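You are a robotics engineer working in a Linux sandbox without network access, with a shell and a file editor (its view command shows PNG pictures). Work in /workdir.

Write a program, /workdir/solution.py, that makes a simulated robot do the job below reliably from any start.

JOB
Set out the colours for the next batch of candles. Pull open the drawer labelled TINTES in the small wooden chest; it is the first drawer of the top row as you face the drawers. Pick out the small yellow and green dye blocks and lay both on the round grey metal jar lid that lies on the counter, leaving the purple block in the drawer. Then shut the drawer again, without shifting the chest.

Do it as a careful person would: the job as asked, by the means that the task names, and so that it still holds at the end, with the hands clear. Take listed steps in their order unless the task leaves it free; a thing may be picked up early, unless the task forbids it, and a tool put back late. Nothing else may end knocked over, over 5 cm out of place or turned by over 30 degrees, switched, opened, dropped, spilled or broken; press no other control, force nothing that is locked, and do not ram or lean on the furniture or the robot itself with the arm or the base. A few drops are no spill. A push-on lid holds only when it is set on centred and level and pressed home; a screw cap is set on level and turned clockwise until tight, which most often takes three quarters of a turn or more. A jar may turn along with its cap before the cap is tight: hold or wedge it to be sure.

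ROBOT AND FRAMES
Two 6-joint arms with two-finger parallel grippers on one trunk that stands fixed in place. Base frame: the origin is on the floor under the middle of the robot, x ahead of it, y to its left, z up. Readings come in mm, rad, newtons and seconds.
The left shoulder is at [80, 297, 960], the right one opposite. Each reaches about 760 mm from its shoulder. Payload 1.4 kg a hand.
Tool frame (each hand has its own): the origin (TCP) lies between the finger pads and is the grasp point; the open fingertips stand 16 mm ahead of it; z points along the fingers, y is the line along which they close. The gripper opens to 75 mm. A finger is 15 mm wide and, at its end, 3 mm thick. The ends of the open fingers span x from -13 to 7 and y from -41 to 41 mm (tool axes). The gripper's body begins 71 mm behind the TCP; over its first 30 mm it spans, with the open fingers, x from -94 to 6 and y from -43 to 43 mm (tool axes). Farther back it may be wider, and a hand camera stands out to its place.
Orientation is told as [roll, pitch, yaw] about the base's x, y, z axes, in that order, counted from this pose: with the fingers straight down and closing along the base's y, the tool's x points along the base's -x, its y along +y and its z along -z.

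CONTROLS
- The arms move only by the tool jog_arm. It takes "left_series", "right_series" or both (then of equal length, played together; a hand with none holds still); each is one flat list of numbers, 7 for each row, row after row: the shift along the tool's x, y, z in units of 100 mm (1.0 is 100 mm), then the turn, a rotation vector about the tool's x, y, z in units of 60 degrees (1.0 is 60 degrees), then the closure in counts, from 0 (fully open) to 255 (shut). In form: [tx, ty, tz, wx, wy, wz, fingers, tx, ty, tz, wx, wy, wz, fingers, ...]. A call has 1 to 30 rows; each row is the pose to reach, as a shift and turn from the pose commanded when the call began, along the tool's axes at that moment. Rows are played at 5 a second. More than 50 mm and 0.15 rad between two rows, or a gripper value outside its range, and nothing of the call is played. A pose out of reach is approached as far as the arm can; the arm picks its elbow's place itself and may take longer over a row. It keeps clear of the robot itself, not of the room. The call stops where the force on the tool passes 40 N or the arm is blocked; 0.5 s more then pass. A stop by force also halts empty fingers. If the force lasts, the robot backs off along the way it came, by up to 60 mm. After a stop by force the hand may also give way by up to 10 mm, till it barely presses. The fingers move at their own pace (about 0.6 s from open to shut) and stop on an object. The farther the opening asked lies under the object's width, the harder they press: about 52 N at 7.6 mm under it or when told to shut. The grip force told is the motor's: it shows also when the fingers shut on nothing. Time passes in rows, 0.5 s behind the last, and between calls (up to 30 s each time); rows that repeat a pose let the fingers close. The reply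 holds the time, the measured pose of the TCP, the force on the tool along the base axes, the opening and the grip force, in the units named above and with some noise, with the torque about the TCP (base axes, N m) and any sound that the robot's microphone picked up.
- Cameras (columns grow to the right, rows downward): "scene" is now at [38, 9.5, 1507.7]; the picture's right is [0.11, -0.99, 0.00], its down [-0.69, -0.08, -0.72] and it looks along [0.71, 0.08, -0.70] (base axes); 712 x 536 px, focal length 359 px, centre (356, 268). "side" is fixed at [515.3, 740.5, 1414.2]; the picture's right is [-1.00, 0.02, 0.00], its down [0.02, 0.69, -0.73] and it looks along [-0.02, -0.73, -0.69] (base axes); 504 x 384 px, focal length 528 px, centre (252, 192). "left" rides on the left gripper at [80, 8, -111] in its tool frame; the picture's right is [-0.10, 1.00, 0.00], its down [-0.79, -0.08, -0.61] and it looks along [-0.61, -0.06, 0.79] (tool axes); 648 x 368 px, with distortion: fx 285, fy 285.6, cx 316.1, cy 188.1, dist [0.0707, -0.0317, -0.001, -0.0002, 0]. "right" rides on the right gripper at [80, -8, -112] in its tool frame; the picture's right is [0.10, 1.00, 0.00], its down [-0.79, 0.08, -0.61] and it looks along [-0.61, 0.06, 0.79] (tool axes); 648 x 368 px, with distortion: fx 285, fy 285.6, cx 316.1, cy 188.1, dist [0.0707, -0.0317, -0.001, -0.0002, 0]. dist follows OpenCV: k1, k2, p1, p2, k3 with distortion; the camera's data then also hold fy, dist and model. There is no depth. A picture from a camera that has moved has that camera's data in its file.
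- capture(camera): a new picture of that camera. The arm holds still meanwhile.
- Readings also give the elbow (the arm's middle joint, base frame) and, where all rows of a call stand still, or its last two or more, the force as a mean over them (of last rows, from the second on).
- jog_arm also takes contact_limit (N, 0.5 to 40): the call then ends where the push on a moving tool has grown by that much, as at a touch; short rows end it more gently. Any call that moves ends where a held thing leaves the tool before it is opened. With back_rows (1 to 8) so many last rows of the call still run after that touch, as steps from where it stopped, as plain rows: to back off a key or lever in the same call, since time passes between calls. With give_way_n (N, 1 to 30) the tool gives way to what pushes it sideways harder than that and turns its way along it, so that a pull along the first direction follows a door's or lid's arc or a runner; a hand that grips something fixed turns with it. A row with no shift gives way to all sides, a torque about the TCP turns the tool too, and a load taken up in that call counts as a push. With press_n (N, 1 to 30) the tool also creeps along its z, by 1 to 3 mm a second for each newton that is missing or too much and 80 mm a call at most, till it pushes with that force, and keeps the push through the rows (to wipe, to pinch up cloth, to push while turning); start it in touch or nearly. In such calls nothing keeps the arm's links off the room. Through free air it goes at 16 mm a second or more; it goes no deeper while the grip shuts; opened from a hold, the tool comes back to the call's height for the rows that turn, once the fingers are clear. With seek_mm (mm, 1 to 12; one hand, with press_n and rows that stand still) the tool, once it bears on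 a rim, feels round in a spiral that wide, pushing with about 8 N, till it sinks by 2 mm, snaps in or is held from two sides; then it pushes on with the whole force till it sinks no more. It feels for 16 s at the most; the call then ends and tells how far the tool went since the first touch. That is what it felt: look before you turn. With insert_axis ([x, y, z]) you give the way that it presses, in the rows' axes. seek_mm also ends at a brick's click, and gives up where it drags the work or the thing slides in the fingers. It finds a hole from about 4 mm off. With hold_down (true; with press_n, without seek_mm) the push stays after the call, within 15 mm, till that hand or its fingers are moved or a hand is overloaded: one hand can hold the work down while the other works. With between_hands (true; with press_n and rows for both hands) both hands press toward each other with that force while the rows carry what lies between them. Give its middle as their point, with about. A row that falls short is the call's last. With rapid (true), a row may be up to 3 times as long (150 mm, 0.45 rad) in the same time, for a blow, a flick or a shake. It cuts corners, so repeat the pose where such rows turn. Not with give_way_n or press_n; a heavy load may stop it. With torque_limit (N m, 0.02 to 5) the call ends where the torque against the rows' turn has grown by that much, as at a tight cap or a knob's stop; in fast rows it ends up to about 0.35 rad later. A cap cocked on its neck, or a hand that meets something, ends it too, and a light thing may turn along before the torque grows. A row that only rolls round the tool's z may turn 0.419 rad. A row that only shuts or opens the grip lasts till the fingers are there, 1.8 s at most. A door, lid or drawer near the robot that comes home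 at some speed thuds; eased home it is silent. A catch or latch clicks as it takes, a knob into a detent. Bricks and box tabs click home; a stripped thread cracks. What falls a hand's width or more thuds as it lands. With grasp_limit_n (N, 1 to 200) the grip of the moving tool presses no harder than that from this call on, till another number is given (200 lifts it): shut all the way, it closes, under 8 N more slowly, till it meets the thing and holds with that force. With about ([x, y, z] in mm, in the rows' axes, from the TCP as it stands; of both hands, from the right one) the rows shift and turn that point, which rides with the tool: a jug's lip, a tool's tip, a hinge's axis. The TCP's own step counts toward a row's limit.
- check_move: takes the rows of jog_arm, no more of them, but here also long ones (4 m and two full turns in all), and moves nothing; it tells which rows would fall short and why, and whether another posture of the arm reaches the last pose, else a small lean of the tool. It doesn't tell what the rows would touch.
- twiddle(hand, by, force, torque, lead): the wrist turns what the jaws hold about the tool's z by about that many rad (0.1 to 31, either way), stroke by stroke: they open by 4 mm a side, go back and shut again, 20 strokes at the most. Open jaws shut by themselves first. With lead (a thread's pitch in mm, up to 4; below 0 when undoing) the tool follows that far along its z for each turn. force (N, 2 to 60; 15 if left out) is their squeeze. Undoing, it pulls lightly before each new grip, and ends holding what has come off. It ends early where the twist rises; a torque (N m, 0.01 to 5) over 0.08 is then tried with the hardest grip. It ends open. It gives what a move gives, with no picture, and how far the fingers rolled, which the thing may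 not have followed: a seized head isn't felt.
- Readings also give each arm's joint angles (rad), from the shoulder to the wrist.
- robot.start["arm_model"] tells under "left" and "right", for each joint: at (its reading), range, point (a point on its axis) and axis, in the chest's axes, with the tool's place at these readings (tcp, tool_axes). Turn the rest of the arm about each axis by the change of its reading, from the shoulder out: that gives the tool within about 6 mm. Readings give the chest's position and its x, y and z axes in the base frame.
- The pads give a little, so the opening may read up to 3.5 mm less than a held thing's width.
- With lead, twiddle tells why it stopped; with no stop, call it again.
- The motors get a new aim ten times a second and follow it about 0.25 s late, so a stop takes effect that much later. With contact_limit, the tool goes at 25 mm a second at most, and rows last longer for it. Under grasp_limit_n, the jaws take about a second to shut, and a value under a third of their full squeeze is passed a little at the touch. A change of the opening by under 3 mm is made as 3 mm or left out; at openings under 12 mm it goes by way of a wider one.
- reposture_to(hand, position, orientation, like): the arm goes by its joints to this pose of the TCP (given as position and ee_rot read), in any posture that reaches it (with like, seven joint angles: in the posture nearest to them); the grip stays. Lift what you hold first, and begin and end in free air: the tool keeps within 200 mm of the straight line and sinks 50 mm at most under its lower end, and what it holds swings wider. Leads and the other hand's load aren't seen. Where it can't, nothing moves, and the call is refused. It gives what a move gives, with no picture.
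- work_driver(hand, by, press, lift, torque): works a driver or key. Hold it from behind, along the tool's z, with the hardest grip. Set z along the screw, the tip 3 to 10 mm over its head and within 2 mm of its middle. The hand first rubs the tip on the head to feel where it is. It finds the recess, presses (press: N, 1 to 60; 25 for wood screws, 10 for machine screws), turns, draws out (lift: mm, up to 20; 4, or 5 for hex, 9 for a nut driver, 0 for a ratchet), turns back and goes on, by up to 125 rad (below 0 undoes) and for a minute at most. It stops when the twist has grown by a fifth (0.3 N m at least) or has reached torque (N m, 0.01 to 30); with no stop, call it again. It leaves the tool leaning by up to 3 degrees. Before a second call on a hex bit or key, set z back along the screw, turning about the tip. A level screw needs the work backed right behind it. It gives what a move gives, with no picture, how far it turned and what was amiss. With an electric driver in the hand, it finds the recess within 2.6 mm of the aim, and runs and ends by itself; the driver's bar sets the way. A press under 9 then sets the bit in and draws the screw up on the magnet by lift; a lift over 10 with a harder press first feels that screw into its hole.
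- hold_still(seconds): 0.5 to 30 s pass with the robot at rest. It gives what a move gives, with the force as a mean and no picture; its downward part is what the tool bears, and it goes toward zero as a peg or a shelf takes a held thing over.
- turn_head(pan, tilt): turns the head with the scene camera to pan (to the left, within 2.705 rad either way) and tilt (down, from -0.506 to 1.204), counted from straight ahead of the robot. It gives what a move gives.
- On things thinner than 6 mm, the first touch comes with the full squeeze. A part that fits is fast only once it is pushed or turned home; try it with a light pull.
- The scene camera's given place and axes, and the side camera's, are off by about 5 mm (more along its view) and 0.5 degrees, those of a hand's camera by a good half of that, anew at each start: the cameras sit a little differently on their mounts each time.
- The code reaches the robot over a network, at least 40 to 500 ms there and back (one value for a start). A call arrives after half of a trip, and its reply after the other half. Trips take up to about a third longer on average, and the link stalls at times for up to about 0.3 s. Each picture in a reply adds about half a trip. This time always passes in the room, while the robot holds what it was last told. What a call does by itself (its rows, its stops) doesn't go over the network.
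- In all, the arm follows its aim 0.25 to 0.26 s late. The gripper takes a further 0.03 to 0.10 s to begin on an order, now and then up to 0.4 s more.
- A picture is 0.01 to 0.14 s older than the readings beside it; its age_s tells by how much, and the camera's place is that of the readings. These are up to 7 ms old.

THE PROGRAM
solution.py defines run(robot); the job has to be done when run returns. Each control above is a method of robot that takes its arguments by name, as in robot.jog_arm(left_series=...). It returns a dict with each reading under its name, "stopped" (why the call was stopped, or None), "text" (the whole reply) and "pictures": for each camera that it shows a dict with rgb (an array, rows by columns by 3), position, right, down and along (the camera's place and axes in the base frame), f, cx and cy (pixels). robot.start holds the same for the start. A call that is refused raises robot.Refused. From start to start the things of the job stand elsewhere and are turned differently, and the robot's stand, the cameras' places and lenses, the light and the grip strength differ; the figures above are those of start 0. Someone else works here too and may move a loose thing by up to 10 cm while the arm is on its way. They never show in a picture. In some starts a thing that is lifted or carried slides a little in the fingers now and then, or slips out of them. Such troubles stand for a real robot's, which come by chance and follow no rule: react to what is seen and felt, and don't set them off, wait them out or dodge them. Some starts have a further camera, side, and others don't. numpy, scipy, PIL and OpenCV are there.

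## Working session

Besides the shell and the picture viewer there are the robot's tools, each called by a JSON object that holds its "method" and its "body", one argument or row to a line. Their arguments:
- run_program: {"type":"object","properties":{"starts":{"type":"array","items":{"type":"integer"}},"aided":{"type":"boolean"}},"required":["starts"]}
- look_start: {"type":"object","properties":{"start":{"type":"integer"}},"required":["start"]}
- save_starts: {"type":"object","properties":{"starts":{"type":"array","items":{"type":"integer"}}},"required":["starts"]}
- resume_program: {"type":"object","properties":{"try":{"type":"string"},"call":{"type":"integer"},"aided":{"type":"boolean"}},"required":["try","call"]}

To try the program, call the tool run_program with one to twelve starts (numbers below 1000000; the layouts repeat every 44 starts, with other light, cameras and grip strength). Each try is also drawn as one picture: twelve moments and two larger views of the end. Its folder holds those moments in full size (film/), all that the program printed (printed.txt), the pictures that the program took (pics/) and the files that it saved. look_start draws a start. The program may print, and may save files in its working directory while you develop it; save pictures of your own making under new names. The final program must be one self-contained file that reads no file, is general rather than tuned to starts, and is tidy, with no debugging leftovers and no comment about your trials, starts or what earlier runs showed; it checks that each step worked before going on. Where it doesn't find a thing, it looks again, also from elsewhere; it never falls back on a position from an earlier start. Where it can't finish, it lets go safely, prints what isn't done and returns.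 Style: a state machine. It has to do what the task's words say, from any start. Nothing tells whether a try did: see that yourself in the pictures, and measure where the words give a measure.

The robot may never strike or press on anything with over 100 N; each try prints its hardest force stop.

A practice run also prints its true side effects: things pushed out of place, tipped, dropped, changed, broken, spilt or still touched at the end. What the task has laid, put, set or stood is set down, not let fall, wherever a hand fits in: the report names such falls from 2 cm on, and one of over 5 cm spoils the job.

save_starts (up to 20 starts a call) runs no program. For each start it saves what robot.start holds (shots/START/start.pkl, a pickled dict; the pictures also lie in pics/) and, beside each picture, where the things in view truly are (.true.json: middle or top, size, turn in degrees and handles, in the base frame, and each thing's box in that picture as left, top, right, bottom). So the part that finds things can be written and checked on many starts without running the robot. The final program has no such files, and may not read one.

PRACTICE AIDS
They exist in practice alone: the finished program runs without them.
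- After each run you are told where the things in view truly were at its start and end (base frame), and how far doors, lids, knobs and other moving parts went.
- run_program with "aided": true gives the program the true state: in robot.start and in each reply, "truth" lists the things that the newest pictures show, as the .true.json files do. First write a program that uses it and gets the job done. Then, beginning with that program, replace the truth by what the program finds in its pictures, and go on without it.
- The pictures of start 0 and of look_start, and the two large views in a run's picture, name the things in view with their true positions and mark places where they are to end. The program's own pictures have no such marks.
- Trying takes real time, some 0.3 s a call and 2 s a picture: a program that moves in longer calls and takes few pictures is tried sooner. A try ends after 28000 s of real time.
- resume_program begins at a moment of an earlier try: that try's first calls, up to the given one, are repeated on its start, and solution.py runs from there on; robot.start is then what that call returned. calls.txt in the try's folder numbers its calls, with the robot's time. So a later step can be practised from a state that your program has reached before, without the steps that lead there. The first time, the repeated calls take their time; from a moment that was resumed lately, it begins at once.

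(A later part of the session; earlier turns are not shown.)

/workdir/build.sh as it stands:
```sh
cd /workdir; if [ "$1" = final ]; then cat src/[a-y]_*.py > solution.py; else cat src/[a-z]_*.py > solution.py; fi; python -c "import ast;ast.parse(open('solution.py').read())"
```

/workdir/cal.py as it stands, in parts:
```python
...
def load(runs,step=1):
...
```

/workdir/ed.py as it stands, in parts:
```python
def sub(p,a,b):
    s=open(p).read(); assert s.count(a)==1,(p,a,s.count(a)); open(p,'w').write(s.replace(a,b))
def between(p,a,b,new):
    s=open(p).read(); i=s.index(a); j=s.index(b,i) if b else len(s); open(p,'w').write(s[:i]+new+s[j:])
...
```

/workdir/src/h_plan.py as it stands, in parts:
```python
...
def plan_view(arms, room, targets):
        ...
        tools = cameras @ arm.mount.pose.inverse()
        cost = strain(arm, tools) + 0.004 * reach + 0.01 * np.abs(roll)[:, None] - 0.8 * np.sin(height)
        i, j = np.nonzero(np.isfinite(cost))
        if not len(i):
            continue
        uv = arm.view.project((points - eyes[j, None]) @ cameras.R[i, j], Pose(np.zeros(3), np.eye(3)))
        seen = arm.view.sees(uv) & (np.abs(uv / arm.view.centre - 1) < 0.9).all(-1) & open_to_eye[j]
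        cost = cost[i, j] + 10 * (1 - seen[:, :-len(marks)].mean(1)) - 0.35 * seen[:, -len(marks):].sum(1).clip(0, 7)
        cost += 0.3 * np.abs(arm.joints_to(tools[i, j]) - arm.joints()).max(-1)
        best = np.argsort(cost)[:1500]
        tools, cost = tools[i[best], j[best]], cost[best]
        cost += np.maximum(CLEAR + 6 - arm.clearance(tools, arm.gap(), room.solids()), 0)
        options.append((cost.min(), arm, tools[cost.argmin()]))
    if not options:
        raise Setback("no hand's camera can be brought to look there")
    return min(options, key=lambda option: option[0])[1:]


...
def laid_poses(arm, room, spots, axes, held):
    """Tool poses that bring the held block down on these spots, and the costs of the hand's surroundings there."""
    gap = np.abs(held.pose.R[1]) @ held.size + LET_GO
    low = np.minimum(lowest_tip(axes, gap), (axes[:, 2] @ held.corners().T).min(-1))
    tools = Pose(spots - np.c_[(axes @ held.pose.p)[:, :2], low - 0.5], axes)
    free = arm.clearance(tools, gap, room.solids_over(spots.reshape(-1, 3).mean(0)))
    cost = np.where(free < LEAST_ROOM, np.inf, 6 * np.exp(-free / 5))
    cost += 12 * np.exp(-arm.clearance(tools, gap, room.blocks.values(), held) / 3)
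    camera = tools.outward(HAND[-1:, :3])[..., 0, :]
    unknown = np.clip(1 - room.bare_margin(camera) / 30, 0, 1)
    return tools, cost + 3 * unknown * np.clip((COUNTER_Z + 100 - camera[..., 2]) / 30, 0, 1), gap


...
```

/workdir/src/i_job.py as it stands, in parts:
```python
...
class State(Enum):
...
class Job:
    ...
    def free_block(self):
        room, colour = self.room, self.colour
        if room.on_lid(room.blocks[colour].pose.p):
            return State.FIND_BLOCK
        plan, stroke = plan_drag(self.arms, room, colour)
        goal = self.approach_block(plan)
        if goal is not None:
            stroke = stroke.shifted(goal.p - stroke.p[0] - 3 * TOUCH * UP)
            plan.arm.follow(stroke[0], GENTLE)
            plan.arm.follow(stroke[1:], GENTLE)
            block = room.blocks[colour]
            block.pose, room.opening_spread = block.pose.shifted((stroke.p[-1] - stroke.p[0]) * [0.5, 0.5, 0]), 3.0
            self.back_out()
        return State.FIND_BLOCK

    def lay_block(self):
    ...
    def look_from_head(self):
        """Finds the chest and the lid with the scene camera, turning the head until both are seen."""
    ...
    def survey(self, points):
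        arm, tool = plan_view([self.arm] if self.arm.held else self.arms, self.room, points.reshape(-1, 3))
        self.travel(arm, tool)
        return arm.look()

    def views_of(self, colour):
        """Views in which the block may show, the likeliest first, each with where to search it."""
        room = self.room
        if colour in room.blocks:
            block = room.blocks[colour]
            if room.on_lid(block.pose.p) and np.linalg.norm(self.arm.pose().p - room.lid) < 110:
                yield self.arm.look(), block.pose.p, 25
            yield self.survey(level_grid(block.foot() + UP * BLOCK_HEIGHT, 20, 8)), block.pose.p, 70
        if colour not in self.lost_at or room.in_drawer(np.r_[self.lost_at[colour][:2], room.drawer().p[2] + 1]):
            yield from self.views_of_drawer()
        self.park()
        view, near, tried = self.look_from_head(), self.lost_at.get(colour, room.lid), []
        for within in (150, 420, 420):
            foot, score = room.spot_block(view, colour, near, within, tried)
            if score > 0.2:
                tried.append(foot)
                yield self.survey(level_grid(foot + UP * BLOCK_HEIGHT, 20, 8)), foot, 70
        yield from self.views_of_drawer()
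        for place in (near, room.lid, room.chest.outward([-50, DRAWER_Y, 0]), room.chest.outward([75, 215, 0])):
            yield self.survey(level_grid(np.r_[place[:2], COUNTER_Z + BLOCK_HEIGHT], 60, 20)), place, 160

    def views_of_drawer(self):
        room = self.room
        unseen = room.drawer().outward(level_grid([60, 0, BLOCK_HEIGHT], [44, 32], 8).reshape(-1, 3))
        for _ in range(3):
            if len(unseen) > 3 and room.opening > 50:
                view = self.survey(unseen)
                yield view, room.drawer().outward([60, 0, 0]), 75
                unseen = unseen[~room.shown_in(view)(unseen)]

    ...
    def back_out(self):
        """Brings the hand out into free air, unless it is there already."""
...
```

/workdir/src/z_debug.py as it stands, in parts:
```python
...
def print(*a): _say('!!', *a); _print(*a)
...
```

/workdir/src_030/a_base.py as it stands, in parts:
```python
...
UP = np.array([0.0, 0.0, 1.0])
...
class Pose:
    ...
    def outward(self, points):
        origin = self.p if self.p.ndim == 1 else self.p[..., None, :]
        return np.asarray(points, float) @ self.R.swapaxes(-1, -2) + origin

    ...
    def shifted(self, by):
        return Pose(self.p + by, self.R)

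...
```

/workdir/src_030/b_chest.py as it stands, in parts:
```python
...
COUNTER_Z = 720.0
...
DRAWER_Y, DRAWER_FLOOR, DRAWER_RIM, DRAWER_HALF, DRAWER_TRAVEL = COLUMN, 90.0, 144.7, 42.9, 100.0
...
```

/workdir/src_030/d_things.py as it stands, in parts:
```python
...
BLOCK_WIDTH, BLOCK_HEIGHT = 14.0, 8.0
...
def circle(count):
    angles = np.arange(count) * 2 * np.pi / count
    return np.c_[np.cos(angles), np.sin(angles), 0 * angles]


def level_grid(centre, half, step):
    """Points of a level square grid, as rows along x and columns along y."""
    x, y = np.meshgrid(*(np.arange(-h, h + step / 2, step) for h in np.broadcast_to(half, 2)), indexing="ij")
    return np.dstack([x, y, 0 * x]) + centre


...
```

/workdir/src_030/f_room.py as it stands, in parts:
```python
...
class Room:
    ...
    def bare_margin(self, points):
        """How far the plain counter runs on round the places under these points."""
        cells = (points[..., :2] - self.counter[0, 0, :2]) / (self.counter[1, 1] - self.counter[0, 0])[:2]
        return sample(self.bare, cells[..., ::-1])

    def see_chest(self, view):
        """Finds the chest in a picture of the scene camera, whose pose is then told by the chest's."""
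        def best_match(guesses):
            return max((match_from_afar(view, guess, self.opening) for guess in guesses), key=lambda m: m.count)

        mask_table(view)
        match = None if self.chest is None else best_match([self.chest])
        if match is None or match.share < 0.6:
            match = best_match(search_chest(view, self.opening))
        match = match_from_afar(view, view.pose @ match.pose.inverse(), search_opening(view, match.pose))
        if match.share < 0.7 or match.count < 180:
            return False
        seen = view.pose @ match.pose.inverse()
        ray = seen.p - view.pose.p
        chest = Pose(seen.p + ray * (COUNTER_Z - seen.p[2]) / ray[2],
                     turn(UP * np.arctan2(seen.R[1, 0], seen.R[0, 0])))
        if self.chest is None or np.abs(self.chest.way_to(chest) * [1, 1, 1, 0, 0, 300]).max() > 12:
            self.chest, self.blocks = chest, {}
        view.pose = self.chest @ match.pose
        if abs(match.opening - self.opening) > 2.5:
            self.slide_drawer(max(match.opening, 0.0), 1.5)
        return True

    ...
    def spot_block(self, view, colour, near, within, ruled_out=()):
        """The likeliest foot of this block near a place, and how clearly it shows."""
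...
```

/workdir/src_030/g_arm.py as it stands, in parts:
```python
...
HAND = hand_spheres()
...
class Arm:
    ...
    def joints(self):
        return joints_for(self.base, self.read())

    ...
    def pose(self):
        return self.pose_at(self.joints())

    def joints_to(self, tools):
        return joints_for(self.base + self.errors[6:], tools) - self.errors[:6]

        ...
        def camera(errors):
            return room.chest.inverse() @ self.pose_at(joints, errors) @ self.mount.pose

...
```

```bash
cd /workdir && ls runs | tail -8; grep -v "^      \(call\|rows\)" runs/034_start0/events.txt | sed -n 270,380p | cut -c1-200
```

```text
030_start1035
030_start1036
031_start1035
032_start1035
033_start1035
034_start0
034_start12
034_start3
   look 228 l [  5.5 129.1 130. ] (-76 -21 42) n 98 0.78 ride 17/57 corr [-0.1  0.   0.1] 0.0 deg op 91.2 
     fit_block none
!! Setback: the left hand does not get where it should
== recover yellow call 228 t 472.6
    follow miss [ 0.2 -1.   1.6] calls 1
== find_things yellow call 229 t 478.6
   scene True 430 0.95 [536.7  97.5 828. ] op 60.1
     lid True [729.6 262.5 732. ] 0.65 1.00
== open_drawer yellow call 233 t 486.9
  plan_knob left c0.2 [469.5  98.1 833.7] (-1 -45 0) g40 n11
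    grip (40.0,) -> 40.0
   look 236 l [-109.8  108.6  157. ] (-0 -45 0) n 396 0.98 ride 67/75 corr [ 1.3  1.8 -0.7] 0.3 deg op 59.5 
    follow miss [-1.9 -0.9 -0.1] calls 1
    settle miss [-2.1 -0.7 -0.5] calls 3
   look 241 l [-95.1 105.2 125.9] (-1 -45 -0) n 355 0.99 ride 49/56 corr [-1.  -1.4 -0.3] 0.3 deg op 59.4 
    settle miss [-2.1 -0.8 -0.8] calls 3
   look 245 l [-94.  106.5 125.8] (-1 -45 -0) n 347 0.96 ride 43/55 corr [ 0.1  0.  -0. ] 0.0 deg op 59.3 
    settle miss [-2.  -0.7 -0.8] calls 3
   look 249 l [-93.9 106.6 125.9] (-1 -45 -0) n 348 0.97 ride 46/54 corr [-0. -0.  0.] 0.0 deg op 59.3 
    follow miss [-0.8 -1.3  0.9] calls 1
    settle miss [-1.2 -0.7 -0.6] calls 3
   look 254 l [-85.4 106.8 112.9] (-0 -45 -0) n 313 0.99 ride 35/44 corr [ 0.1  0.2 -0.2] 0.1 deg op 59.3 
    grip (0, 15) -> 17.4
    follow miss [-0.3 -1.8  0.4] calls 1
   look 257 l [-114.9  106.9  113.3] (-0 -44 0) n 322 0.99 ride 23/34 corr [ 0.6  1.8 -0.4] 0.2 deg op 88.5 
    follow miss [ 0.2 -0.3  0. ] calls 1
   look 259 l [-122.9  106.9  113.5] (-0 -45 -0) n 294 0.99 ride 35/41 corr [0.3 0.2 0.2] 0.0 deg op 96.6 
    grip (40.0,) -> 40.3
    follow miss [-0.7 -0.4  0.6] calls 1
   look 262 l [-139.4  105.6  167.4] (-1 -45 0) n 380 0.98 ride 93/100 corr [-0.1 -0.6  0.3] 0.1 deg op 97.1 
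== find_block yellow call 262 t 527.0
   look 264 l [-43.7  63.6 197.8] (-20 -30 -15) n 316 0.95 ride 41/44 corr [-0.8 -1.3 -0.5] 0.2 deg op 97.5 
     spot yellow [518.9 122.2 810. ] 0.99
     fit_block yellow [517.9 122.2 814. ] yaw 0 h 8 fill 0.49
   look 266 l [-69.   87.9 196.8] (-19 -15 -0) n 293 0.90 ride 133/141 corr [ 1.1  1.2 -0.2] 0.4 deg op 97.7 
     spot yellow [518.7 122.2 810. ] 0.95
     fit_block yellow [518.7 122.2 814. ] yaw 0 h 8 fill 0.77
     spot green [459.5  55.3 810. ] 0.00
     spot purple [518.2  74.2 810. ] 1.00
     fit_block purple [519.7  74.2 814. ] yaw 36 h 8 fill 0.85
== pick_block yellow call 266 t 534.8
  plan_pick left c4.3 [515.4 114.1 826.9] (75 -40 0) g31 n18
    grip (np.float64(30.92168332809066),) -> 31.5
   look 270 l [-41.6 121.6 191.1] (75 -38 -12) n 91 0.97 ride 49/73 corr [-1.3 -0.6 -1.4] 0.2 deg op 97.7 
     fit_block yellow [518.2 122.2 814. ] yaw 3 h 8 fill 0.71
    follow miss [-0.9 -1.7  2.5] calls 1
   look 272 l [-40.8 119.2 149.9] (75 -39 -5) n 95 0.90 ride 81/122 corr [-0.1 -2.9  0.5] 0.3 deg op 97.7 
     fit_block none
    settle miss [-0.2 -1.6  1.9] calls 1
   look 274 l [-40.2 122.3 148.4] (75 -40 -5) n 94 0.92 ride 88/121 corr [-0.2  0.2 -0.4] 0.1 deg op 97.8 
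     fit_block none
    follow miss [-0.7 -1.6  2. ] calls 1
    settle miss [-0.9 -0.7  1.8] calls 3
   look 279 l [-40.2 123.5 123.8] (75 -40 -0) n 52 0.93 ride 65/84 corr [0.6 0.4 0.1] 0.2 deg op 97.8 
     fit_block none
    follow miss [-0.3  0.1  2.4] calls 1
    settle miss [-0.7 -0.4  0. ] calls 3
   look 284 l [-40.5 123.8 112.1] (75 -40 0) n 47 0.87 ride 58/74 corr [0.2 0.4 0.2] 0.0 deg op 97.9 
     fit_block none
    follow miss [ 0.2 -0.1  3.2] calls 1
    grip (0, 30) -> 13.0
    follow miss [-1.4 -0.7 -2.4] calls 1
== lay_block yellow call 287 t 569.9
  plan_laying left c1.8 [734.8 262.5 750. ] (-0 -50 0) g23 n11
   look 290 l [178.1 273.2  84.4] (0 -50 -0) n 31 1.00 ride 0/0 corr [ 0.  -0.4  0. ] 0.1 deg op 97.9 
     lid True [730.1 260.5 732.1] 0.56 1.00
    follow miss [-0.7 -3.   4.1] calls 1
    settle miss [-0.5 -0.7  1.5] calls 3
   look 295 l [178.  273.5  46.1] (-0 -50 0) n 27 0.96 ride 0/0 corr [-0.6  2.  -0.4] 0.4 deg op 97.9 
     lid True [730.5 261.3 731.8] 0.76 0.97
    follow miss [0.5 0.9 4.5] calls 1
    grip (np.float64(23.073926338210654),) -> 22.9
    follow miss [-1.6 -0.6 -3.1] calls 1
== find_block green call 298 t 591.9
   look 299 l [178.2 272.6  78.8] (-0 -50 -0) n 32 1.00 ride 0/0 corr [-0.3 -0.4 -0.6] 0.1 deg op 97.9 
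     lid True [729.1 261.8 732.6] 0.59 0.92
     spot green [714.1 261.8 732.6] 0.84
     fit_block green [717.1 261.8 736.6] yaw 72 h 8 fill 0.84
== find_block yellow call 299 t 591.9
   look 300 l [178.2 272.7  78.7] (-0 -50 -0) n 32 1.00 ride 0/0 corr [-0.  0. -0.] 0.0 deg op 97.9 
     lid True [729.  261.8 732.4] 0.60 0.92
     spot yellow [741.  261.8 732.4] 0.88
     fit_block yellow [746.5 262.3 736.4] yaw 0 h 8 fill 0.81
== shut_drawer yellow call 300 t 591.9
  plan_knob left c0.2 [431.7  98.5 833.7] (-1 -45 0) g40 n11
    grip (40.0,) -> 40.0
   look 304 l [-148.5  107.8  158.7] (-1 -45 0) n 363 0.98 ride 64/80 corr [1.3 1.1 2.3] 0.3 deg op 93.5 
    follow miss [-0.9 -0.8  1. ] calls 1
    settle miss [-0.7 -0.9 -0.2] calls 3
   look 309 l [-127.9  105.   126.2] (-1 -45 -0) n 315 0.99 ride 51/61 corr [-1.1 -1.3 -0.3] 0.3 deg op 93.2 
    settle miss [ 0.1 -1.5  0.9] calls 3
   look 313 l [-125.8  105.9  127.3] (-0 -45 -0) n 318 0.98 ride 47/62 corr [-0.1  0.1 -0.2] 0.0 deg op 92.9 
    follow miss [-0.5 -1.   0.6] calls 1
    settle miss [-0.8  0.2  0.2] calls 1
   look 316 l [-118.5  107.3  114.2] (-0 -45 -0) n 317 0.98 ride 37/48 corr [ 0.2 -0.2  0.3] 0.1 deg op 92.8 
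    grip (0, 15) -> 17.4
    follow miss [-2.9  0.2  0.3] calls 1
   look 319 l [-73.9 106.8 113.9] (-0 -45 0) n 325 0.99 ride 34/42 corr [-0.2 -0.1 -0.4] 0.1 deg op 47.5 
    follow miss [-3.2 -0.  -0.1] calls 1
   look 321 l [-34.6 107.2 113.5] (-0 -45 0) n 254 0.98 ride 8/8 corr [-0.3  0.5 -0.4] 0.1 deg op 8.0 
    follow miss [-3.2  0.3 -0.3] calls 1
   look 323 l [-26.2 107.1 113.9] (-0 -45 0) n 226 0.99 ride 8/8 corr [-0.   0.   0.1] 0.0 deg op -0.3 
    grip (40.0,) -> 40.3
    follow miss [-0.5 -0.8  0.3] calls 1
   look 326 l [-49.5 107.7 157.6] (-1 -45 -0) n 297 0.98 ride 28/28 corr [ 1.   1.6 -0.3] 0.2 deg op -0.0 
== check_job yellow call 326 t 631.4
   scene True 476 0.95 [536.7  97.5 828. ] op 0.2
     lid True [730.3 262.8 732. ] 0.67 1.00
     spot green [715.3 261.3 732. ] 0.97
     spot yellow [746.8 261.3 732. ] 0.90
!! Done: the yellow and the green block lie on the lid, and the drawer is shut.
```

```bash
cd /workdir && grep -v "^      \(call\|rows\)" runs/034_start0/events.txt | sed -n 150,272p | cut -c1-200
```

```text
== pick_block yellow call 111 t 235.3
== free_block yellow call 111 t 235.3
  plan_drag left c-0.4 [491.6 115.3 834.9] (-90 -7 -6) stroke (array([29. ,  1.5, -2.1]), '(-90 -6 19)')
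    grip (0.5,) -> 0.0
   look 115 l [-61.4 121.8 177.4] (-90 -7 -5) n 87 0.98 ride 81/95 corr [ 1.5 -1.5  0.1] 0.4 deg op 99.6 
     fit_block yellow [496.8 120.5 814. ] yaw 87 h 8 fill 0.12
    follow miss [0.1 0.5 1.3] calls 1
   look 117 l [-63.5 123.5 131.2] (-90 -7 -6) n 52 0.93 ride 94/100 corr [-0.4 -1.7 -0. ] 0.3 deg op 99.5 
     fit_block none
    follow miss [-0.9 -0.8  1. ] calls 1
    settle miss [-0.7 -0.5  1.8] calls 3
   look 122 l [-63.7 124.1 121.4] (-90 -7 -6) n 55 0.96 ride 96/104 corr [ 0.2 -0.  -0.3] 0.1 deg op 99.5 
     fit_block none
    follow miss [0.2 0.2 7.3] calls 1
    follow miss [ 6.1 -3.2  9.8] calls 3
    follow miss [-0.6  0.1 -1.2] calls 1
== find_block yellow call 127 t 275.8
   look 129 l [-61.   86.  246.4] (-120 30 15) n 153 0.82 ride 25/55 corr [-0.6  1.3 -1.5] 0.3 deg op 99.5 
     spot yellow [468.6  98.7 810. ] 0.69
     fit_block yellow [467.6  99.7 814. ] yaw 39 h 8 fill 0.49
   look 131 l [-69.9  24.9 198.4] (-120 15 15) n 226 0.89 ride 16/55 corr [-0.   0.4 -0.3] 0.1 deg op 99.5 
     spot yellow [468.7 100.2 810. ] 0.69
     fit_block yellow [466.7 100.7 814. ] yaw 45 h 8 fill 0.46
   look 133 l [-127.5  160.7  235.7] (-120 15 0) n 206 0.87 ride 40/91 corr [-0.3 -2.7  1.3] 0.4 deg op 97.7 
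     spot yellow [467.4  94.2 810. ] 0.70
     fit_block yellow [467.4  94.7 814. ] yaw 36 h 8 fill 0.47
   look 135 l [-71.6  23.3 197. ] (-120 15 15) n 223 0.87 ride 18/48 corr [ 1.   3.  -1.9] 0.4 deg op 97.7 
     spot yellow [469.  100.2 810. ] 0.69
     fit_block yellow [466.5 101.2 814. ] yaw 39 h 8 fill 0.48
   scene True 436 0.95 [536.7  97.5 828. ] op 69.8
     lid True [729.6 262.5 732. ] 0.65 1.00
     spot yellow [799.6 338.5 720. ] 0.31
   look 142 l [135.9 326.1 123.6] (-100 30 30) n 0 0.00 ride 0/0 corr [0. 0. 0.] 0.0 deg op 69.8 UNSURE
     spot yellow [733.6 342.5 720. ] 0.07
     spot yellow [827.6 552.5 720. ] 0.65
!! Setback: something holds the left arm back
== recover yellow call 144 t 320.8
== find_things yellow call 144 t 320.8
   scene True 439 0.95 [536.7  97.5 828. ] op 69.9
     lid True [729.5 262.3 732. ] 0.65 1.00
== open_drawer yellow call 148 t 328.8
  plan_knob left c0.2 [459.8  98.2 833.7] (-1 -45 0) g40 n11
    grip (40.0,) -> 40.0
   look 151 l [-119.9  108.2  160.5] (-1 -45 0) n 376 0.98 ride 68/82 corr [0.9 0.6 3.2] 0.4 deg op 69.3 
    follow miss [-1.8 -0.5  0.2] calls 1
    settle miss [-0.5  0.5  0.9] calls 3
   look 156 l [-103.3  106.6  126.9] (-1 -45 0) n 350 0.98 ride 46/55 corr [-0.9 -1.2 -0.6] 0.2 deg op 69.1 
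    follow miss [-0.9 -0.5 -0.2] calls 1
    settle miss [-0.6 -0.   0.3] calls 1
   look 159 l [-94.7 107.4 113.9] (-0 -45 -0) n 320 0.96 ride 34/44 corr [ 0.1  0.2 -0.1] 0.0 deg op 69.1 
    grip (0, 15) -> 17.4
    follow miss [-0.8 -1.5  0.4] calls 1
   look 162 l [-114.2  107.3  113.8] (-1 -45 -0) n 322 0.99 ride 25/34 corr [ 0.8  1.8 -0.3] 0.3 deg op 89.0 
    follow miss [-0.2 -0.   0.3] calls 1
   look 164 l [-122.3  107.1  114. ] (-1 -45 -0) n 294 0.98 ride 36/41 corr [ 0.2  0.1 -0.1] 0.0 deg op 96.8 
    grip (40.0,) -> 40.3
    follow miss [-0.2 -0.6  0.8] calls 1
   look 167 l [-148.5  105.7  158.3] (-1 -45 -0) n 358 0.97 ride 68/80 corr [-0.1 -0.2  0.5] 0.1 deg op 96.9 
== find_block yellow call 167 t 361.2
   look 169 l [-53.6  90.1 196.6] (20 -15 -0) n 267 0.91 ride 127/141 corr [-1.  -2.7 -0.9] 0.1 deg op 97.3 
     spot yellow [510.1 120.8 810. ] 0.94
     fit_block yellow [509.6 121.3 814. ] yaw 0 h 8 fill 0.71
     spot green [460.   55.3 810. ] 0.00
     spot purple [520.2  72.7 810. ] 1.00
     fit_block purple [520.7  73.7 814. ] yaw 36 h 8 fill 0.84
== pick_block yellow call 169 t 365.9
== free_block yellow call 169 t 365.9
  plan_drag left c-1.1 [504.2 116.  834.7] (-86 -5 -4) stroke (array([34.1,  1.2, -2.8]), '(-86 -6 25)')
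    grip (0.5,) -> 0.0
   look 173 l [-57.6 124.6 179.4] (-85 -5 -4) n 74 0.91 ride 78/95 corr [ 1.4 -0.8 -0. ] 0.4 deg op 97.4 
     fit_block yellow [509.5 121.8 814. ] yaw 3 h 8 fill 0.13
    follow miss [-0.7 -0.4  1.9] calls 1
   look 175 l [-53.1 125.1 156.4] (-86 -5 -4) n 89 0.77 ride 91/104 corr [-0.4 -0.  -0. ] 0.1 deg op 97.3 
     fit_block none
    follow miss [-0.4 -0.5  1.1] calls 1
   look 177 l [-50.9 125.7 130.8] (-86 -5 -4) n 104 0.97 ride 96/105 corr [0.2 0.7 0. ] 0.1 deg op 97.3 
     fit_block none
    follow miss [-0.7 -1.2  1.7] calls 1
    settle miss [-0.  -0.  -0.4] calls 3
   look 182 l [-50.5 125.6 119. ] (-86 -5 -4) n 98 0.99 ride 93/101 corr [ 0.2  0.  -0.3] 0.0 deg op 97.4 
     fit_block none
    follow miss [ 0.4 -0.2  7.1] calls 1
    follow miss [ 5.8 -2.9 10. ] calls 3
    follow miss [-0.3 -0.5 -1.6] calls 1
== find_block yellow call 187 t 407.6
   look 192 r [-31.   81.8 202.4] (60 -30 -30) n 56 0.46 ride 46/140 corr [0. 0. 0.] 0.0 deg op 97.4 UNSURE
     spot yellow [570.  123.2 810. ] 0.94
     fit_block yellow [571.  122.7 814. ] yaw 3 h 8 fill 0.68
     spot green [459.9  55.3 810. ] 0.00
     spot purple [556.6 135.4 810. ] 0.27
== pick_block yellow call 192 t 424.2
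== free_block yellow call 192 t 424.2
  plan_drag left c-4.6 [560.  120.3 832.8] (-76 -21 42) stroke (array([-8.9,  0.5,  1. ]), '(-78 -18 35)')
    grip (0.5,) -> 0.0
   look 198 l [-38.9 130.6 186.6] (-76 -21 42) n 79 0.52 ride 41/146 corr [0. 0. 0.] 0.0 deg op 97.4 UNSURE
     fit_block none
    follow miss [-1.8 -0.3  1. ] calls 1
   look 200 l [-16.8 129.  149.4] (-76 -21 42) n 79 0.71 ride 36/84 corr [-0.2 -1.   0.9] 0.6 deg op 91.3 
     fit_block none
    settle miss [-1.1 -1.3  0.6] calls 1
   look 202 l [-10.  129.1 147.8] (-76 -21 42) n 84 0.72 ride 34/83 corr [-0.1  0.  -0.2] 0.1 deg op 91.3 
     fit_block none
    follow miss [-0.1 -0.9  4.5] calls 1
    settle miss [ 0.4 -1.   4.5] calls 3
   look 207 l [  4.  129.7 130.6] (-76 -21 42) n 97 0.77 ride 16/56 corr [-0.1  0.3  0.3] 0.1 deg op 91.3 
     fit_block none
    settle miss [ 0.6 -0.8  4.9] calls 3
   look 211 l [  4.3 129.7 130.7] (-76 -21 42) n 96 0.76 ride 15/56 corr [0.  0.1 0. ] 0.0 deg op 91.3 
     fit_block none
    settle miss [ 0.7 -0.7  4.9] calls 3
   look 215 l [  4.4 129.7 130.7] (-76 -21 42) n 96 0.76 ride 15/56 corr [-0.   0.1  0. ] 0.0 deg op 91.3 
     fit_block none
    follow miss [-2.8 -0.8 12.5] calls 1
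    settle miss [-2.8 -0.9 12.3] calls 3
   look 220 l [  5.7 129.1 130.1] (-76 -21 42) n 97 0.77 ride 17/56 corr [-0.2 -0.3  0.6] 0.0 deg op 91.2 
     fit_block none
    settle miss [-3.1 -1.2 12.7] calls 3
   look 224 l [  5.6 129.1 130. ] (-76 -21 42) n 97 0.77 ride 17/57 corr [-0.1  0.   0.1] 0.0 deg op 91.2 
     fit_block none
    settle miss [-3.2 -1.2 12.9] calls 3
   look 228 l [  5.5 129.1 130. ] (-76 -21 42) n 98 0.78 ride 17/57 corr [-0.1  0.   0.1] 0.0 deg op 91.2 
     fit_block none
!! Setback: the left hand does not get where it should
```

```bash
cd /workdir && cat src/b_chest.py; cat mk_test.py; cat ed.py; cat t62.py t63.py
```

```text
# The chest's own frame: origin on the counter under the middle of its front, x into it, y to the left.
COUNTER_Z = 720.0
CHEST_BOX = ([0, -165, 0], [150, 165, 162])
COLUMN, ROW = 107.33, 77.0
DRAWER_Y, DRAWER_FLOOR, DRAWER_RIM, DRAWER_HALF, DRAWER_TRAVEL = COLUMN, 90.0, 144.7, 42.9, 100.0
KNOB = np.array([-18.0, DRAWER_Y, 108.0])
NOTHING, WOOD, LABEL, BRASS = 0, 1, 2, 3
Parts = namedtuple("Parts", "low high material rides rounding")


def chest_parts(opening):
    """Boxes: their corners, their material, whether they ride with the dye drawer, the radius of their edges."""
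    parts = [(*CHEST_BOX, WOOD, False, 0.6)]
    for column in (-1, 0, 1):
        for row in (0, 1):
            y, z, rides = column * COLUMN, row * ROW, (column, row) == (1, 1)
            parts += [([-3.9, y - 48.5, z + 8.9], [1.9, y + 48.5, z + 75.6], WOOD, rides, 0.3),
                      ([-4.4, y - 30, z + 53.5], [-4.3, y + 30, z + 67.5], LABEL, rides, 0),
                      ([-22, y - 9, z + 22], [-13, y + 9, z + 40], BRASS, rides, 0),
                      ([-13, y - 4.5, z + 26.5], [-4, y + 4.5, z + 35.5], BRASS, rides, 0)]
    y, half, rim = DRAWER_Y, DRAWER_HALF, DRAWER_RIM
    parts += [([1, y + half, 86], [130, y + half + 4, rim], WOOD, True, 2),
              ([1, y - half - 4, 86], [130, y - half, rim], WOOD, True, 2),
              ([1, y - half, 86], [4.5, y + half, rim], WOOD, True, 2),
              ([1, y - half, 86], [130, y + half, DRAWER_FLOOR], WOOD, True, 0)]
    low, high, material, rides, rounding = (np.array(column) for column in zip(*parts))
    out = rides[:, None] * [opening, 0, 0]
    return Parts(low - out, high - out, material, rides, rounding)


def chest_boxes(opening, knob=True):
    """Low and high corners of the solid parts, with the dye drawer's hollow cut out of the body."""
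    left, right = DRAWER_Y + 49, DRAWER_Y - 49
    body = [((0, -165, 0), (150, 165, 86)), ((0, -165, 154), (150, 165, 162)), ((134, -165, 0), (150, 165, 162)),
            ((0, -165, 0), (150, right, 162)), ((0, left, 0), (150, 165, 162))]
    rest = [(low, high) for low, high, material, rides, _ in zip(*chest_parts(opening))
            if material == WOOD or material == BRASS and (knob or not rides)]
    return np.array(body + rest[1:]).swapaxes(0, 1)


def cast(origin, rays, low, high):
    """For each ray: the distance to the first box, that box (-1 if none) and the axis of the face met."""
    inverse = 1 / np.where(np.abs(rays) < 1e-9, 1e-9, rays)[:, None, :]
    a, b = (low - origin) * inverse, (high - origin) * inverse
    entry = np.minimum(a, b)
    near, far = entry.max(-1), np.maximum(a, b).min(-1)
    near = np.where((near < far) & (near > 0), near, 1e9)
    box, every = near.argmin(1), np.arange(len(rays))
    distance = near[every, box]
    return distance, np.where(distance < 1e9, box, -1), entry[every, box].argmax(-1)


def box_edges(low, high, spacing):
    """Points along the edges of boxes, with their directions and the boxes that they belong to."""
    points, tangents, owners = [], [], []
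    for box, (lo, hi) in enumerate(zip(low, high)):
        for axis in range(3):
            count = int((hi[axis] - lo[axis]) / spacing[box])
            if count < 2:
                continue
            j, k = (axis + 1) % 3, (axis + 2) % 3
            for a in (lo[j], hi[j])[:1 + int(hi[j] - lo[j] > 1)]:
                for b in (lo[k], hi[k])[:1 + int(hi[k] - lo[k] > 1)]:
                    edge = np.zeros((count, 3))
                    edge[:, axis] = lo[axis] + (np.arange(count) + 0.5) / count * (hi[axis] - lo[axis])
                    edge[:, j], edge[:, k] = a, b
                    points.append(edge)
                    tangents.append(np.tile(np.eye(3)[axis], (count, 1)))
                    owners.append(np.full(count, box))
    return np.concatenate(points), np.concatenate(tangents), np.concatenate(owners)


def woodness(rgb):
    """High on the chest's orange wood, low on the counter, the labels and the robot."""
    return np.clip((rgb[..., 0] - rgb[..., 2]) / (rgb[..., 0] + rgb[..., 2] + 10), 0.05, 0.45)


class Outline:
    """The chest's edges that a camera at `pose` (chest frame) sees, and how they move in the picture
    with seven numbers: the camera's shift and turn, and the drawer's opening."""

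    def __init__(self, view, pose, opening, side=2.0):
        low, high, material, rides, rounding = chest_parts(opening)
        away = np.linalg.norm(pose.p - pose.p.clip(low, high), axis=1)
        spacing = np.select([material == LABEL, material == BRASS], [3.0, np.inf], np.clip(away / 25, 3.0, 6.0))
        points, tangents, owner = box_edges(low, high, spacing)
        reach = np.linalg.norm(points - pose.p, axis=1)
        uv = view.project(points, pose)
        onward = view.project(points + tangents, pose) - uv
        normal = unit(onward[:, ::-1] * [1, -1])
        i = np.flatnonzero((np.abs(uv / view.centre - 1) < 1.3).all(1)
                           & (np.linalg.norm(onward, axis=1) * reach > 0.25 * view.f[0]))
        i = i[cast(pose.p, unit(points[i] - pose.p), low, high)[0] > reach[i] - 0.6]
        points, tangents, owner, uv, normal = points[i], tangents[i], owner[i], uv[i], normal[i]
        corner = 1.0 * np.isclose(points, high[owner]) - np.isclose(points, low[owner])
        graze = unit(np.cross(tangents, points - pose.p))
        graze *= np.sign((graze * corner).sum(1, keepdims=True))
        skyline = (graze * corner >= 0).all(1)
        points = points + rounding[owner, None] * (np.where(skyline[:, None], graze, unit(corner)) - corner)
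        (d0, b0, f0), (d1, b1, f1) = (cast(pose.p, view.rays(uv + s * side * normal, pose), low, high)
                                      for s in (-1, 1))
        m0, m1 = (np.where(b < 0, NOTHING, material[b]) for b in (b0, b1))
        sign = (m1 == WOOD).astype(float) - (m0 == WOOD)
        label = material[owner] == LABEL
        crease = (m0 == WOOD) & (m1 == WOOD) & ((f0 != f1) | (np.abs(d0 - d1) > 25))
        keep = ((sign != 0) | crease) & (m0 != BRASS) & (m1 != BRASS) & (label == ((m0 == LABEL) | (m1 == LABEL)))
        keep &= skyline | (rounding[owner] < 1)
        self.points, self.uv, self.normal = points[keep], view.project(points[keep], pose), normal[keep]
        self.sign, self.label, self.rides = sign[keep], label[keep], rides[owner[keep]]
        steps = np.diag([0.1, 0.1, 0.1, 1e-3, 1e-3, 1e-3, 0.1])
        self.motion = np.stack([(view.project(self.points - self.rides[:, None] * [d[6], 0, 0], pose.nudged(d))
                                 - self.uv) / d.sum() for d in steps], -1)


def edge_flux(view, uv, normal, sign, sigma):
    """How much of an edge runs through these pixels: of the wood's colour, or where `sign` is 0, of the light."""
    rgb = blur(view.rgb, 0.6)
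    layers = blur(np.dstack([woodness(rgb), np.log(rgb.mean(-1) + 15)]), sigma)
    slopes = sample(np.float32(np.dstack(np.gradient(layers, axis=(1, 0))) * view.free[..., None] * 2.5 * sigma), uv)
    wood, light = np.moveaxis(slopes[..., :2] * normal[:, :1] + slopes[..., 2:] * normal[:, 1:], -1, 0)
    return np.where(sign != 0, sign * wood, 0.2 * np.minimum(np.abs(light), 0.6))


def search_outline(view, pose, opening, spread):
    """Coarse match of the outline to the picture: a random search that narrows round its best draws."""
    random = np.random.default_rng(0)
    line = Outline(view, pose, opening)
    use = random.permutation(np.flatnonzero(view.sees(line.uv) | (line.sign != 0)))[:300]
    if len(use) < 20:
        return np.zeros(7)
    weight = np.linalg.inv(spread)
    mean, cover = np.zeros(7), spread
    for sigma in (6, 5, 4, 3, 2.5, 2, 1.5):
        draws = random.multivariate_normal(mean, cover, 1500)
        uv = line.uv[use] + (line.motion[use] @ draws.T).transpose(2, 0, 1)
        score = edge_flux(view, uv, line.normal[use], line.sign[use], sigma).sum(1)
        score -= 0.15 * ((draws @ weight) * draws).sum(1)
        best = draws[np.argsort(-score)[:50]]
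        mean, cover = best.mean(0), 1.5 * np.cov(best.T) + 1e-4 * spread
    return mean


def search_opening(view, pose):
    """The opening of the drawer that fits the picture best, for a camera whose pose is known."""
    def fit(opening):
        line = Outline(view, pose, opening)
        return (edge_flux(view, line.uv, line.normal, line.sign, 1.5) - 0.04 * view.sees(line.uv)).sum()

    return max(np.arange(0, DRAWER_TRAVEL + 1, 2.5), key=fit)


def edge_offsets(view, uv, normal, reach, rise=None):
    """Offset along the normal and strength of the clearest edge near each pixel.
    Where `rise` is not 0, only an edge whose blue rises with that sign counts."""
    steps = np.arange(-reach - 1, reach + 1.01, 0.5)
    tangent = normal[:, ::-1] * [1, -1]
    places = uv[:, None] + steps[:, None] * normal[:, None]
    profile = np.mean([sample(view.rgb, places + s * tangent[:, None]) for s in (-1.5, -0.5, 0.5, 1.5)], 0)
    slope = (profile[:, 3:] - profile[:, :-3]) / (profile.mean(1, keepdims=True) + 12)
    strength = np.linalg.norm(slope, axis=-1)
    if rise is not None:
        strength = np.where(rise[:, None] != 0, np.maximum(1.5 * rise[:, None] * slope[..., 2], 0), strength)
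    middle = (steps[3:] + steps[:-3]) / 2
    inner = strength[:, 1:-1]
    peaks = inner * (inner >= strength[:, :-2]) * (inner >= strength[:, 2:])
    i = (peaks * np.exp(-0.5 * (middle[1:-1] / reach) ** 2)).argmax(1) + 1
    every = np.arange(len(uv))
    a, b, c = (strength[every, i + k] for k in (-1, 0, 1))
    offset = middle[i] + 0.5 * np.clip(0.5 * (c - a) / np.maximum(2 * b - a - c, 1e-6), -1, 1)
    return offset, peaks[every, i - 1] * view.sees(places).all(1)


class Match:
    """The chest's outline fitted to a picture: the camera's pose in the chest's frame, the opening,
    what the picture tells about these seven numbers, and the share of the edges that was found."""

    def __init__(self, view, pose, opening, spread, search=True):
        weight = np.linalg.inv(spread)
        total = search_outline(view, pose, opening, spread) if search else np.zeros(7)
        for reach, width in ((4, 2.5), (3, 1.5), (2.5, 1.0), (2, 0.8), (2, 0.7)):
            line = Outline(view, pose.nudged(total), opening + total[6])
            offset, strength = edge_offsets(view, line.uv, line.normal, reach, -line.sign * line.label)
            rows = (line.motion * line.normal[..., None]).sum(1)
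            trust = np.clip((strength - 0.08) / 0.25, 0, 1) * np.where(line.sign != 0, 1.0, 0.5)
            step = np.zeros(7)
            for _ in range(6):
                w = trust / (1 + ((offset - rows @ step) / width) ** 2) ** 2
                told = (rows.T * w) @ rows
                pull = (rows.T * w) @ offset
                step = np.linalg.solve(told + weight, pull - weight @ total)
            total = total + step
        self.pose, self.opening = pose.nudged(total), opening + total[6]
        self.told, self.pull = told, pull - told @ step
        self.line = line
        self.found = (np.abs(offset - rows @ step) < 1.0) & (strength > 0.12)
        expected = (line.sign != 0) & view.sees(line.uv)
        self.count = int((self.found & expected).sum())
        self.share = self.count / max(expected.sum(), 1)
        self.change = total
import sys
s='''
_pick, _strokes, _TODO = plan_pick, freeing_strokes, {"green": 3, "yellow": 3}
_TARGET = %s
def plan_pick(arms, room, colour):
    if _TODO[colour] and room.in_drawer(room.blocks[colour].pose.p) and np.linalg.norm(room.drawer().inward(room.blocks[colour].pose.p)[:2] - _TARGET[colour]) > 5: return None
    _TODO[colour] = 0
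    _print(colour[0], room.drawer().inward(room.blocks[colour].pose.p)[:2].round(), end=' ')
    return _pick(arms, room, colour)
def freeing_strokes(room, block, solids):
    colour = next(c for c, b in room.blocks.items() if b is block)
    if not _TODO[colour]: return _strokes(room, block, solids)
    _TODO[colour] -= 1
    stroke = (room.drawer().outward(np.r_[_TARGET[colour], 4]) - block.pose.p) * [1.15, 1.15, 0]
    return np.outer([1, .85, .7, .5], stroke), np.array([90., 60, 30, 0])
'''%sys.argv[1]
open('src/z_test.py','w').write('\n\n'+s)
def sub(p,a,b):
    s=open(p).read(); assert s.count(a)==1,(p,a,s.count(a)); open(p,'w').write(s.replace(a,b))
def between(p,a,b,new):
    s=open(p).read(); i=s.index(a); j=s.index(b,i) if b else len(s); open(p,'w').write(s[:i]+new+s[j:])
A,B,C,D,E,F,G,H,J,Z=['src/'+n+'.py' for n in 'a_base b_chest c_hand d_things e_chain f_room g_arm h_plan i_job z_debug'.split()]
from t53 import *
import dev
def state(run,n):
    V=views(run); room=room_of(V[n]); room.bare=np.full(room.counter.shape[:2],100,np.float32)
    link=Link(Rb); arms=[Arm(link,room,side) for side in ARM_BASE]
    for k,v in V.items():
        e=v.d['extra']
        if k<=n and e and 'errors' in e:
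            a=arms[e['side']=='right']; a.errors=e['errors']; a.mount.pose=Pose(*e['mount'])
    return V,room,arms
if __name__=='__main__':
    V,room,arms=state('runs/025_start0',108)
    print(room.lid, room.blocks.keys())
    room.blocks['yellow']=Solid(Pose([459.4,-58.7,724],turn(UP*np.radians(24))),FLAT)
    G=dev.__dict__; f0=G['first_with_way']
    def f(options,solids):
        o=sorted(options,key=lambda o:o[0]); print(' options',len(o))
        for c,arm,T,g in o[:5]: print('   ',arm.side,round(c,1),ang(T),arm.clearance(T,g,solids).round(1), way_out(arm,T,g,solids) is not None)
        return f0(options,solids)
    G['first_with_way']=f
    print(plan_pick(arms,room,'yellow'))
    print([lid_placings(a,room)[1].min(initial=np.inf) for a in arms])
from dev import *
import sys
V=views(sys.argv[1]); c=sys.argv[2]; ims=[]
for n in map(int,sys.argv[3:]):
    v=V[n]; b=[w for k,w in V.items() if k>n][0].d['blocks'].get(c) or v.d['blocks'][c]; B=Solid(Pose(b[0],b[1]),b[2])
    im=(255*(v.rgb[:,:,::-1]/255)**0.7).astype(np.uint8); im=(im*(0.7+0.3*v.free[...,None])).astype(np.uint8)
    u=v.project(B.pose.p[None])[0].round().astype(int); h=45
    im=cv2.copyMakeBorder(im,h,h,h,h,0)[u[1]:u[1]+2*h,u[0]:u[0]+2*h]; im=cv2.resize(im,None,fx=3.5,fy=3.5,interpolation=cv2.INTER_CUBIC)
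    for k,q in enumerate(v.project(B.corners())): cv2.circle(im,tuple(((q-u+h+.5)*3.5).astype(int).tolist()),2,(255,255,255) if k%2 else (255,0,0),-1)
    cv2.putText(im,'%d elev %.0f'%(n,np.degrees(np.arcsin(unit(v.pose.p-B.pose.p)[2]))),(3,12),0,0.45,(0,255,255),1); ims.append(im)
while len(ims)%4: ims.append(ims[0]*0)
cv2.imwrite('/tmp/o.png',np.vstack([np.hstack(ims[i:i+4]) for i in range(0,len(ims),4)]))
```

```bash
cd /workdir && ls shots | head -50 | tr '\n' ' '; ls shots/0 shots/0/pics; python3 - <<'E'
import json,glob
for s in (0,5,9):
    for f in sorted(glob.glob(f'shots/{s}/**/*scene*.true.json',recursive=True)):
        d=json.load(open(f))
        d=d if isinstance(d,list) else d.get('things',d)
        for t in d: print(s,{k:v for k,v in t.items() if k in('name','middle','top','size')})
E
```

```text
0 1 10 11 12 13 14 15 16 17 18 19 2 20 21 22 23 24 25 26 27 28 29 3 30 31 32 33 34 35 36 37 38 39 4 40 41 42 43 44 45 46 47 5 6 7 8 9 shots/0:
pics
start.pkl

shots/0/pics:
000_left.json
000_left.png
000_left.true.json
000_right.json
000_right.png
000_right.true.json
000_scene.json
000_scene.png
000_scene.true.json
000_side.json
000_side.png
000_side.true.json
0 {'name': 'dye drawer'}
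0 {'name': 'metal jar lid', 'size': [74.0, 72.0, 12.0]}
0 {'name': 'wick drawer'}
0 {'name': 'tag drawer'}
0 {'name': 'clip drawer'}
0 {'name': 'cork drawer'}
0 {'name': 'small drawer chest', 'size': [330.0, 150.0, 162.0]}
0 {'name': 'sundries drawer'}
0 {'name': 'flat brush', 'size': [182.0, 36.0, 14.0]}
5 {'name': 'dye drawer'}
5 {'name': 'metal jar lid', 'size': [74.0, 72.0, 12.0]}
5 {'name': 'tag drawer'}
5 {'name': 'sundries drawer'}
5 {'name': 'wick drawer'}
5 {'name': 'clip drawer'}
5 {'name': 'flat brush', 'size': [182.0, 36.0, 14.0]}
5 {'name': 'small drawer chest', 'size': [330.0, 150.0, 162.0]}
5 {'name': 'cork drawer'}
9 {'name': 'dye drawer'}
9 {'name': 'metal jar lid', 'size': [74.0, 72.0, 12.0]}
9 {'name': 'wick drawer'}
9 {'name': 'small drawer chest', 'size': [330.0, 150.0, 162.0]}
9 {'name': 'tag drawer'}
9 {'name': 'cork drawer'}
9 {'name': 'clip drawer'}
9 {'name': 'sundries drawer'}
```

View /workdir/start0/pics/000_scene.png

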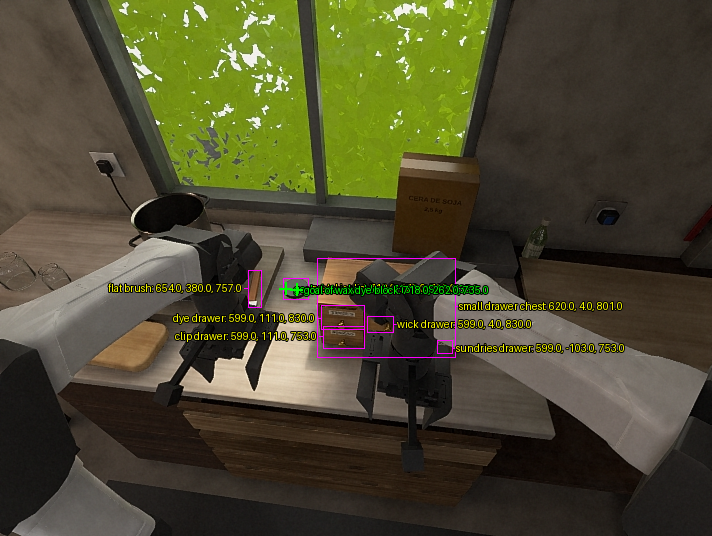

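```bash
cd /workdir && python3 - <<'E'
from ed import *
sub(J,'''            block.pose, room.opening_spread = block.pose.shifted((stroke.p[-1] - stroke.p[0]) * [0.5, 0.5, 0]), 3.0
            self.back_out()
        return State.FIND_BLOCK
''','''            block.pose = block.pose.shifted((stroke.p[-1] - stroke.p[0]) * [0.5, 0.5, 0])
            self.back_out()
        return State.FIND_THINGS
''')
between(J,'''        view, near, tried = self.look_from_head()''','''    def views_of_drawer''','''        view, tried = self.look_from_head(), []
        places = [self.lost_at[colour]] if colour in self.lost_at else []
        places += [room.lid, room.chest.outward([-50, DRAWER_Y, 0])]
        for place in 2 * places:
            foot, score = room.spot_block(view, colour, place, 180, tried)
            tried.append(foot)
            if score > 0.2 and (foot[2] > COUNTER_Z or room.bare_margin(foot + 40 * circle(8)).max() > 10):
                yield self.survey(level_grid(foot + UP * BLOCK_HEIGHT, 20, 8)), foot, 70
        yield from self.views_of_drawer()
        for place in places + [room.chest.outward([75, 215, 0])]:
            yield self.survey(level_grid(np.r_[place[:2], COUNTER_Z + BLOCK_HEIGHT], 60, 20)), place, 160

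''')
sub(F,'''    def see_chest(self, view):''','''    def low_over_clutter(self, points, height):
        """How much (0 to 1) these points lie under this height over parts of the counter not known to be bare."""
        unknown = np.clip(1 - self.bare_margin(points) / 30, 0, 1)
        return unknown * np.clip((COUNTER_Z + height - points[..., 2]) / 30, 0, 1)

    def see_chest(self, view):''')
sub(H,'''    camera = tools.outward(HAND[-1:, :3])[..., 0, :]
    unknown = np.clip(1 - room.bare_margin(camera) / 30, 0, 1)
    return tools, cost + 3 * unknown * np.clip((COUNTER_Z + 100 - camera[..., 2]) / 30, 0, 1), gap
''','''    return tools, cost + 3 * room.low_over_clutter(tools.outward(HAND[-1:, :3])[..., 0, :], 100), gap
''')
sub(H,'''        cost += 0.3 * np.abs(arm.joints_to(tools[i, j]) - arm.joints()).max(-1)
''','''        cost += 0.3 * np.abs(arm.joints_to(tools[i, j]) - arm.joints()).max(-1)
        cost += 4 * room.low_over_clutter(tools.p[i, j], 150)
''')
E
sed -n '/def free_block/,/def lay_block/p' src/i_job.py
```

```text
    def free_block(self):
        room, colour = self.room, self.colour
        if room.on_lid(room.blocks[colour].pose.p):
            return State.FIND_BLOCK
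        plan, stroke = plan_drag(self.arms, room, colour)
        goal = self.approach_block(plan)
        if goal is not None:
            stroke = stroke.shifted(goal.p - stroke.p[0] - 3 * TOUCH * UP)
            plan.arm.follow(stroke[0], GENTLE)
            plan.arm.follow(stroke[1:], GENTLE)
            block = room.blocks[colour]
            block.pose = block.pose.shifted((stroke.p[-1] - stroke.p[0]) * [0.5, 0.5, 0])
            self.back_out()
        return State.FIND_THINGS

    def lay_block(self):
```

```bash
cd /workdir && cat runs/034_start0/printed.txt | head; ls runs/034_start0; grep -n "_TARGET =" runs/034_start0/*.py 2>/dev/null
```

```text
g [22.  8.] Setback: something holds the left arm back
Setback: the left hand does not get where it should
y [62. 25.] Done: the yellow and the green block lie on the lid, and the drawer is shut.
FT OD FB PB DRAG FB PB DRAG FB PB DRAG FB PB LB FB FB PB DRAG FB R FT OD FB PB DRAG FB PB DRAG R FT OD FB PB LB FB FB SD CJ | calls 329 pics 93 cpu 87
calls.txt
events.txt
film
film.png
pics
printed.txt
solution.py
views.pkl
1804:_TARGET = {"green": (14, 10), "yellow": (104, 26)}
```

```bash
cd /workdir && python3 mk_test.py '{"green": (14, 10), "yellow": (104, 26)}' && sh build.sh && rm src/z_test.py && grep -c _TARGET solution.py
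```

```text
3
```

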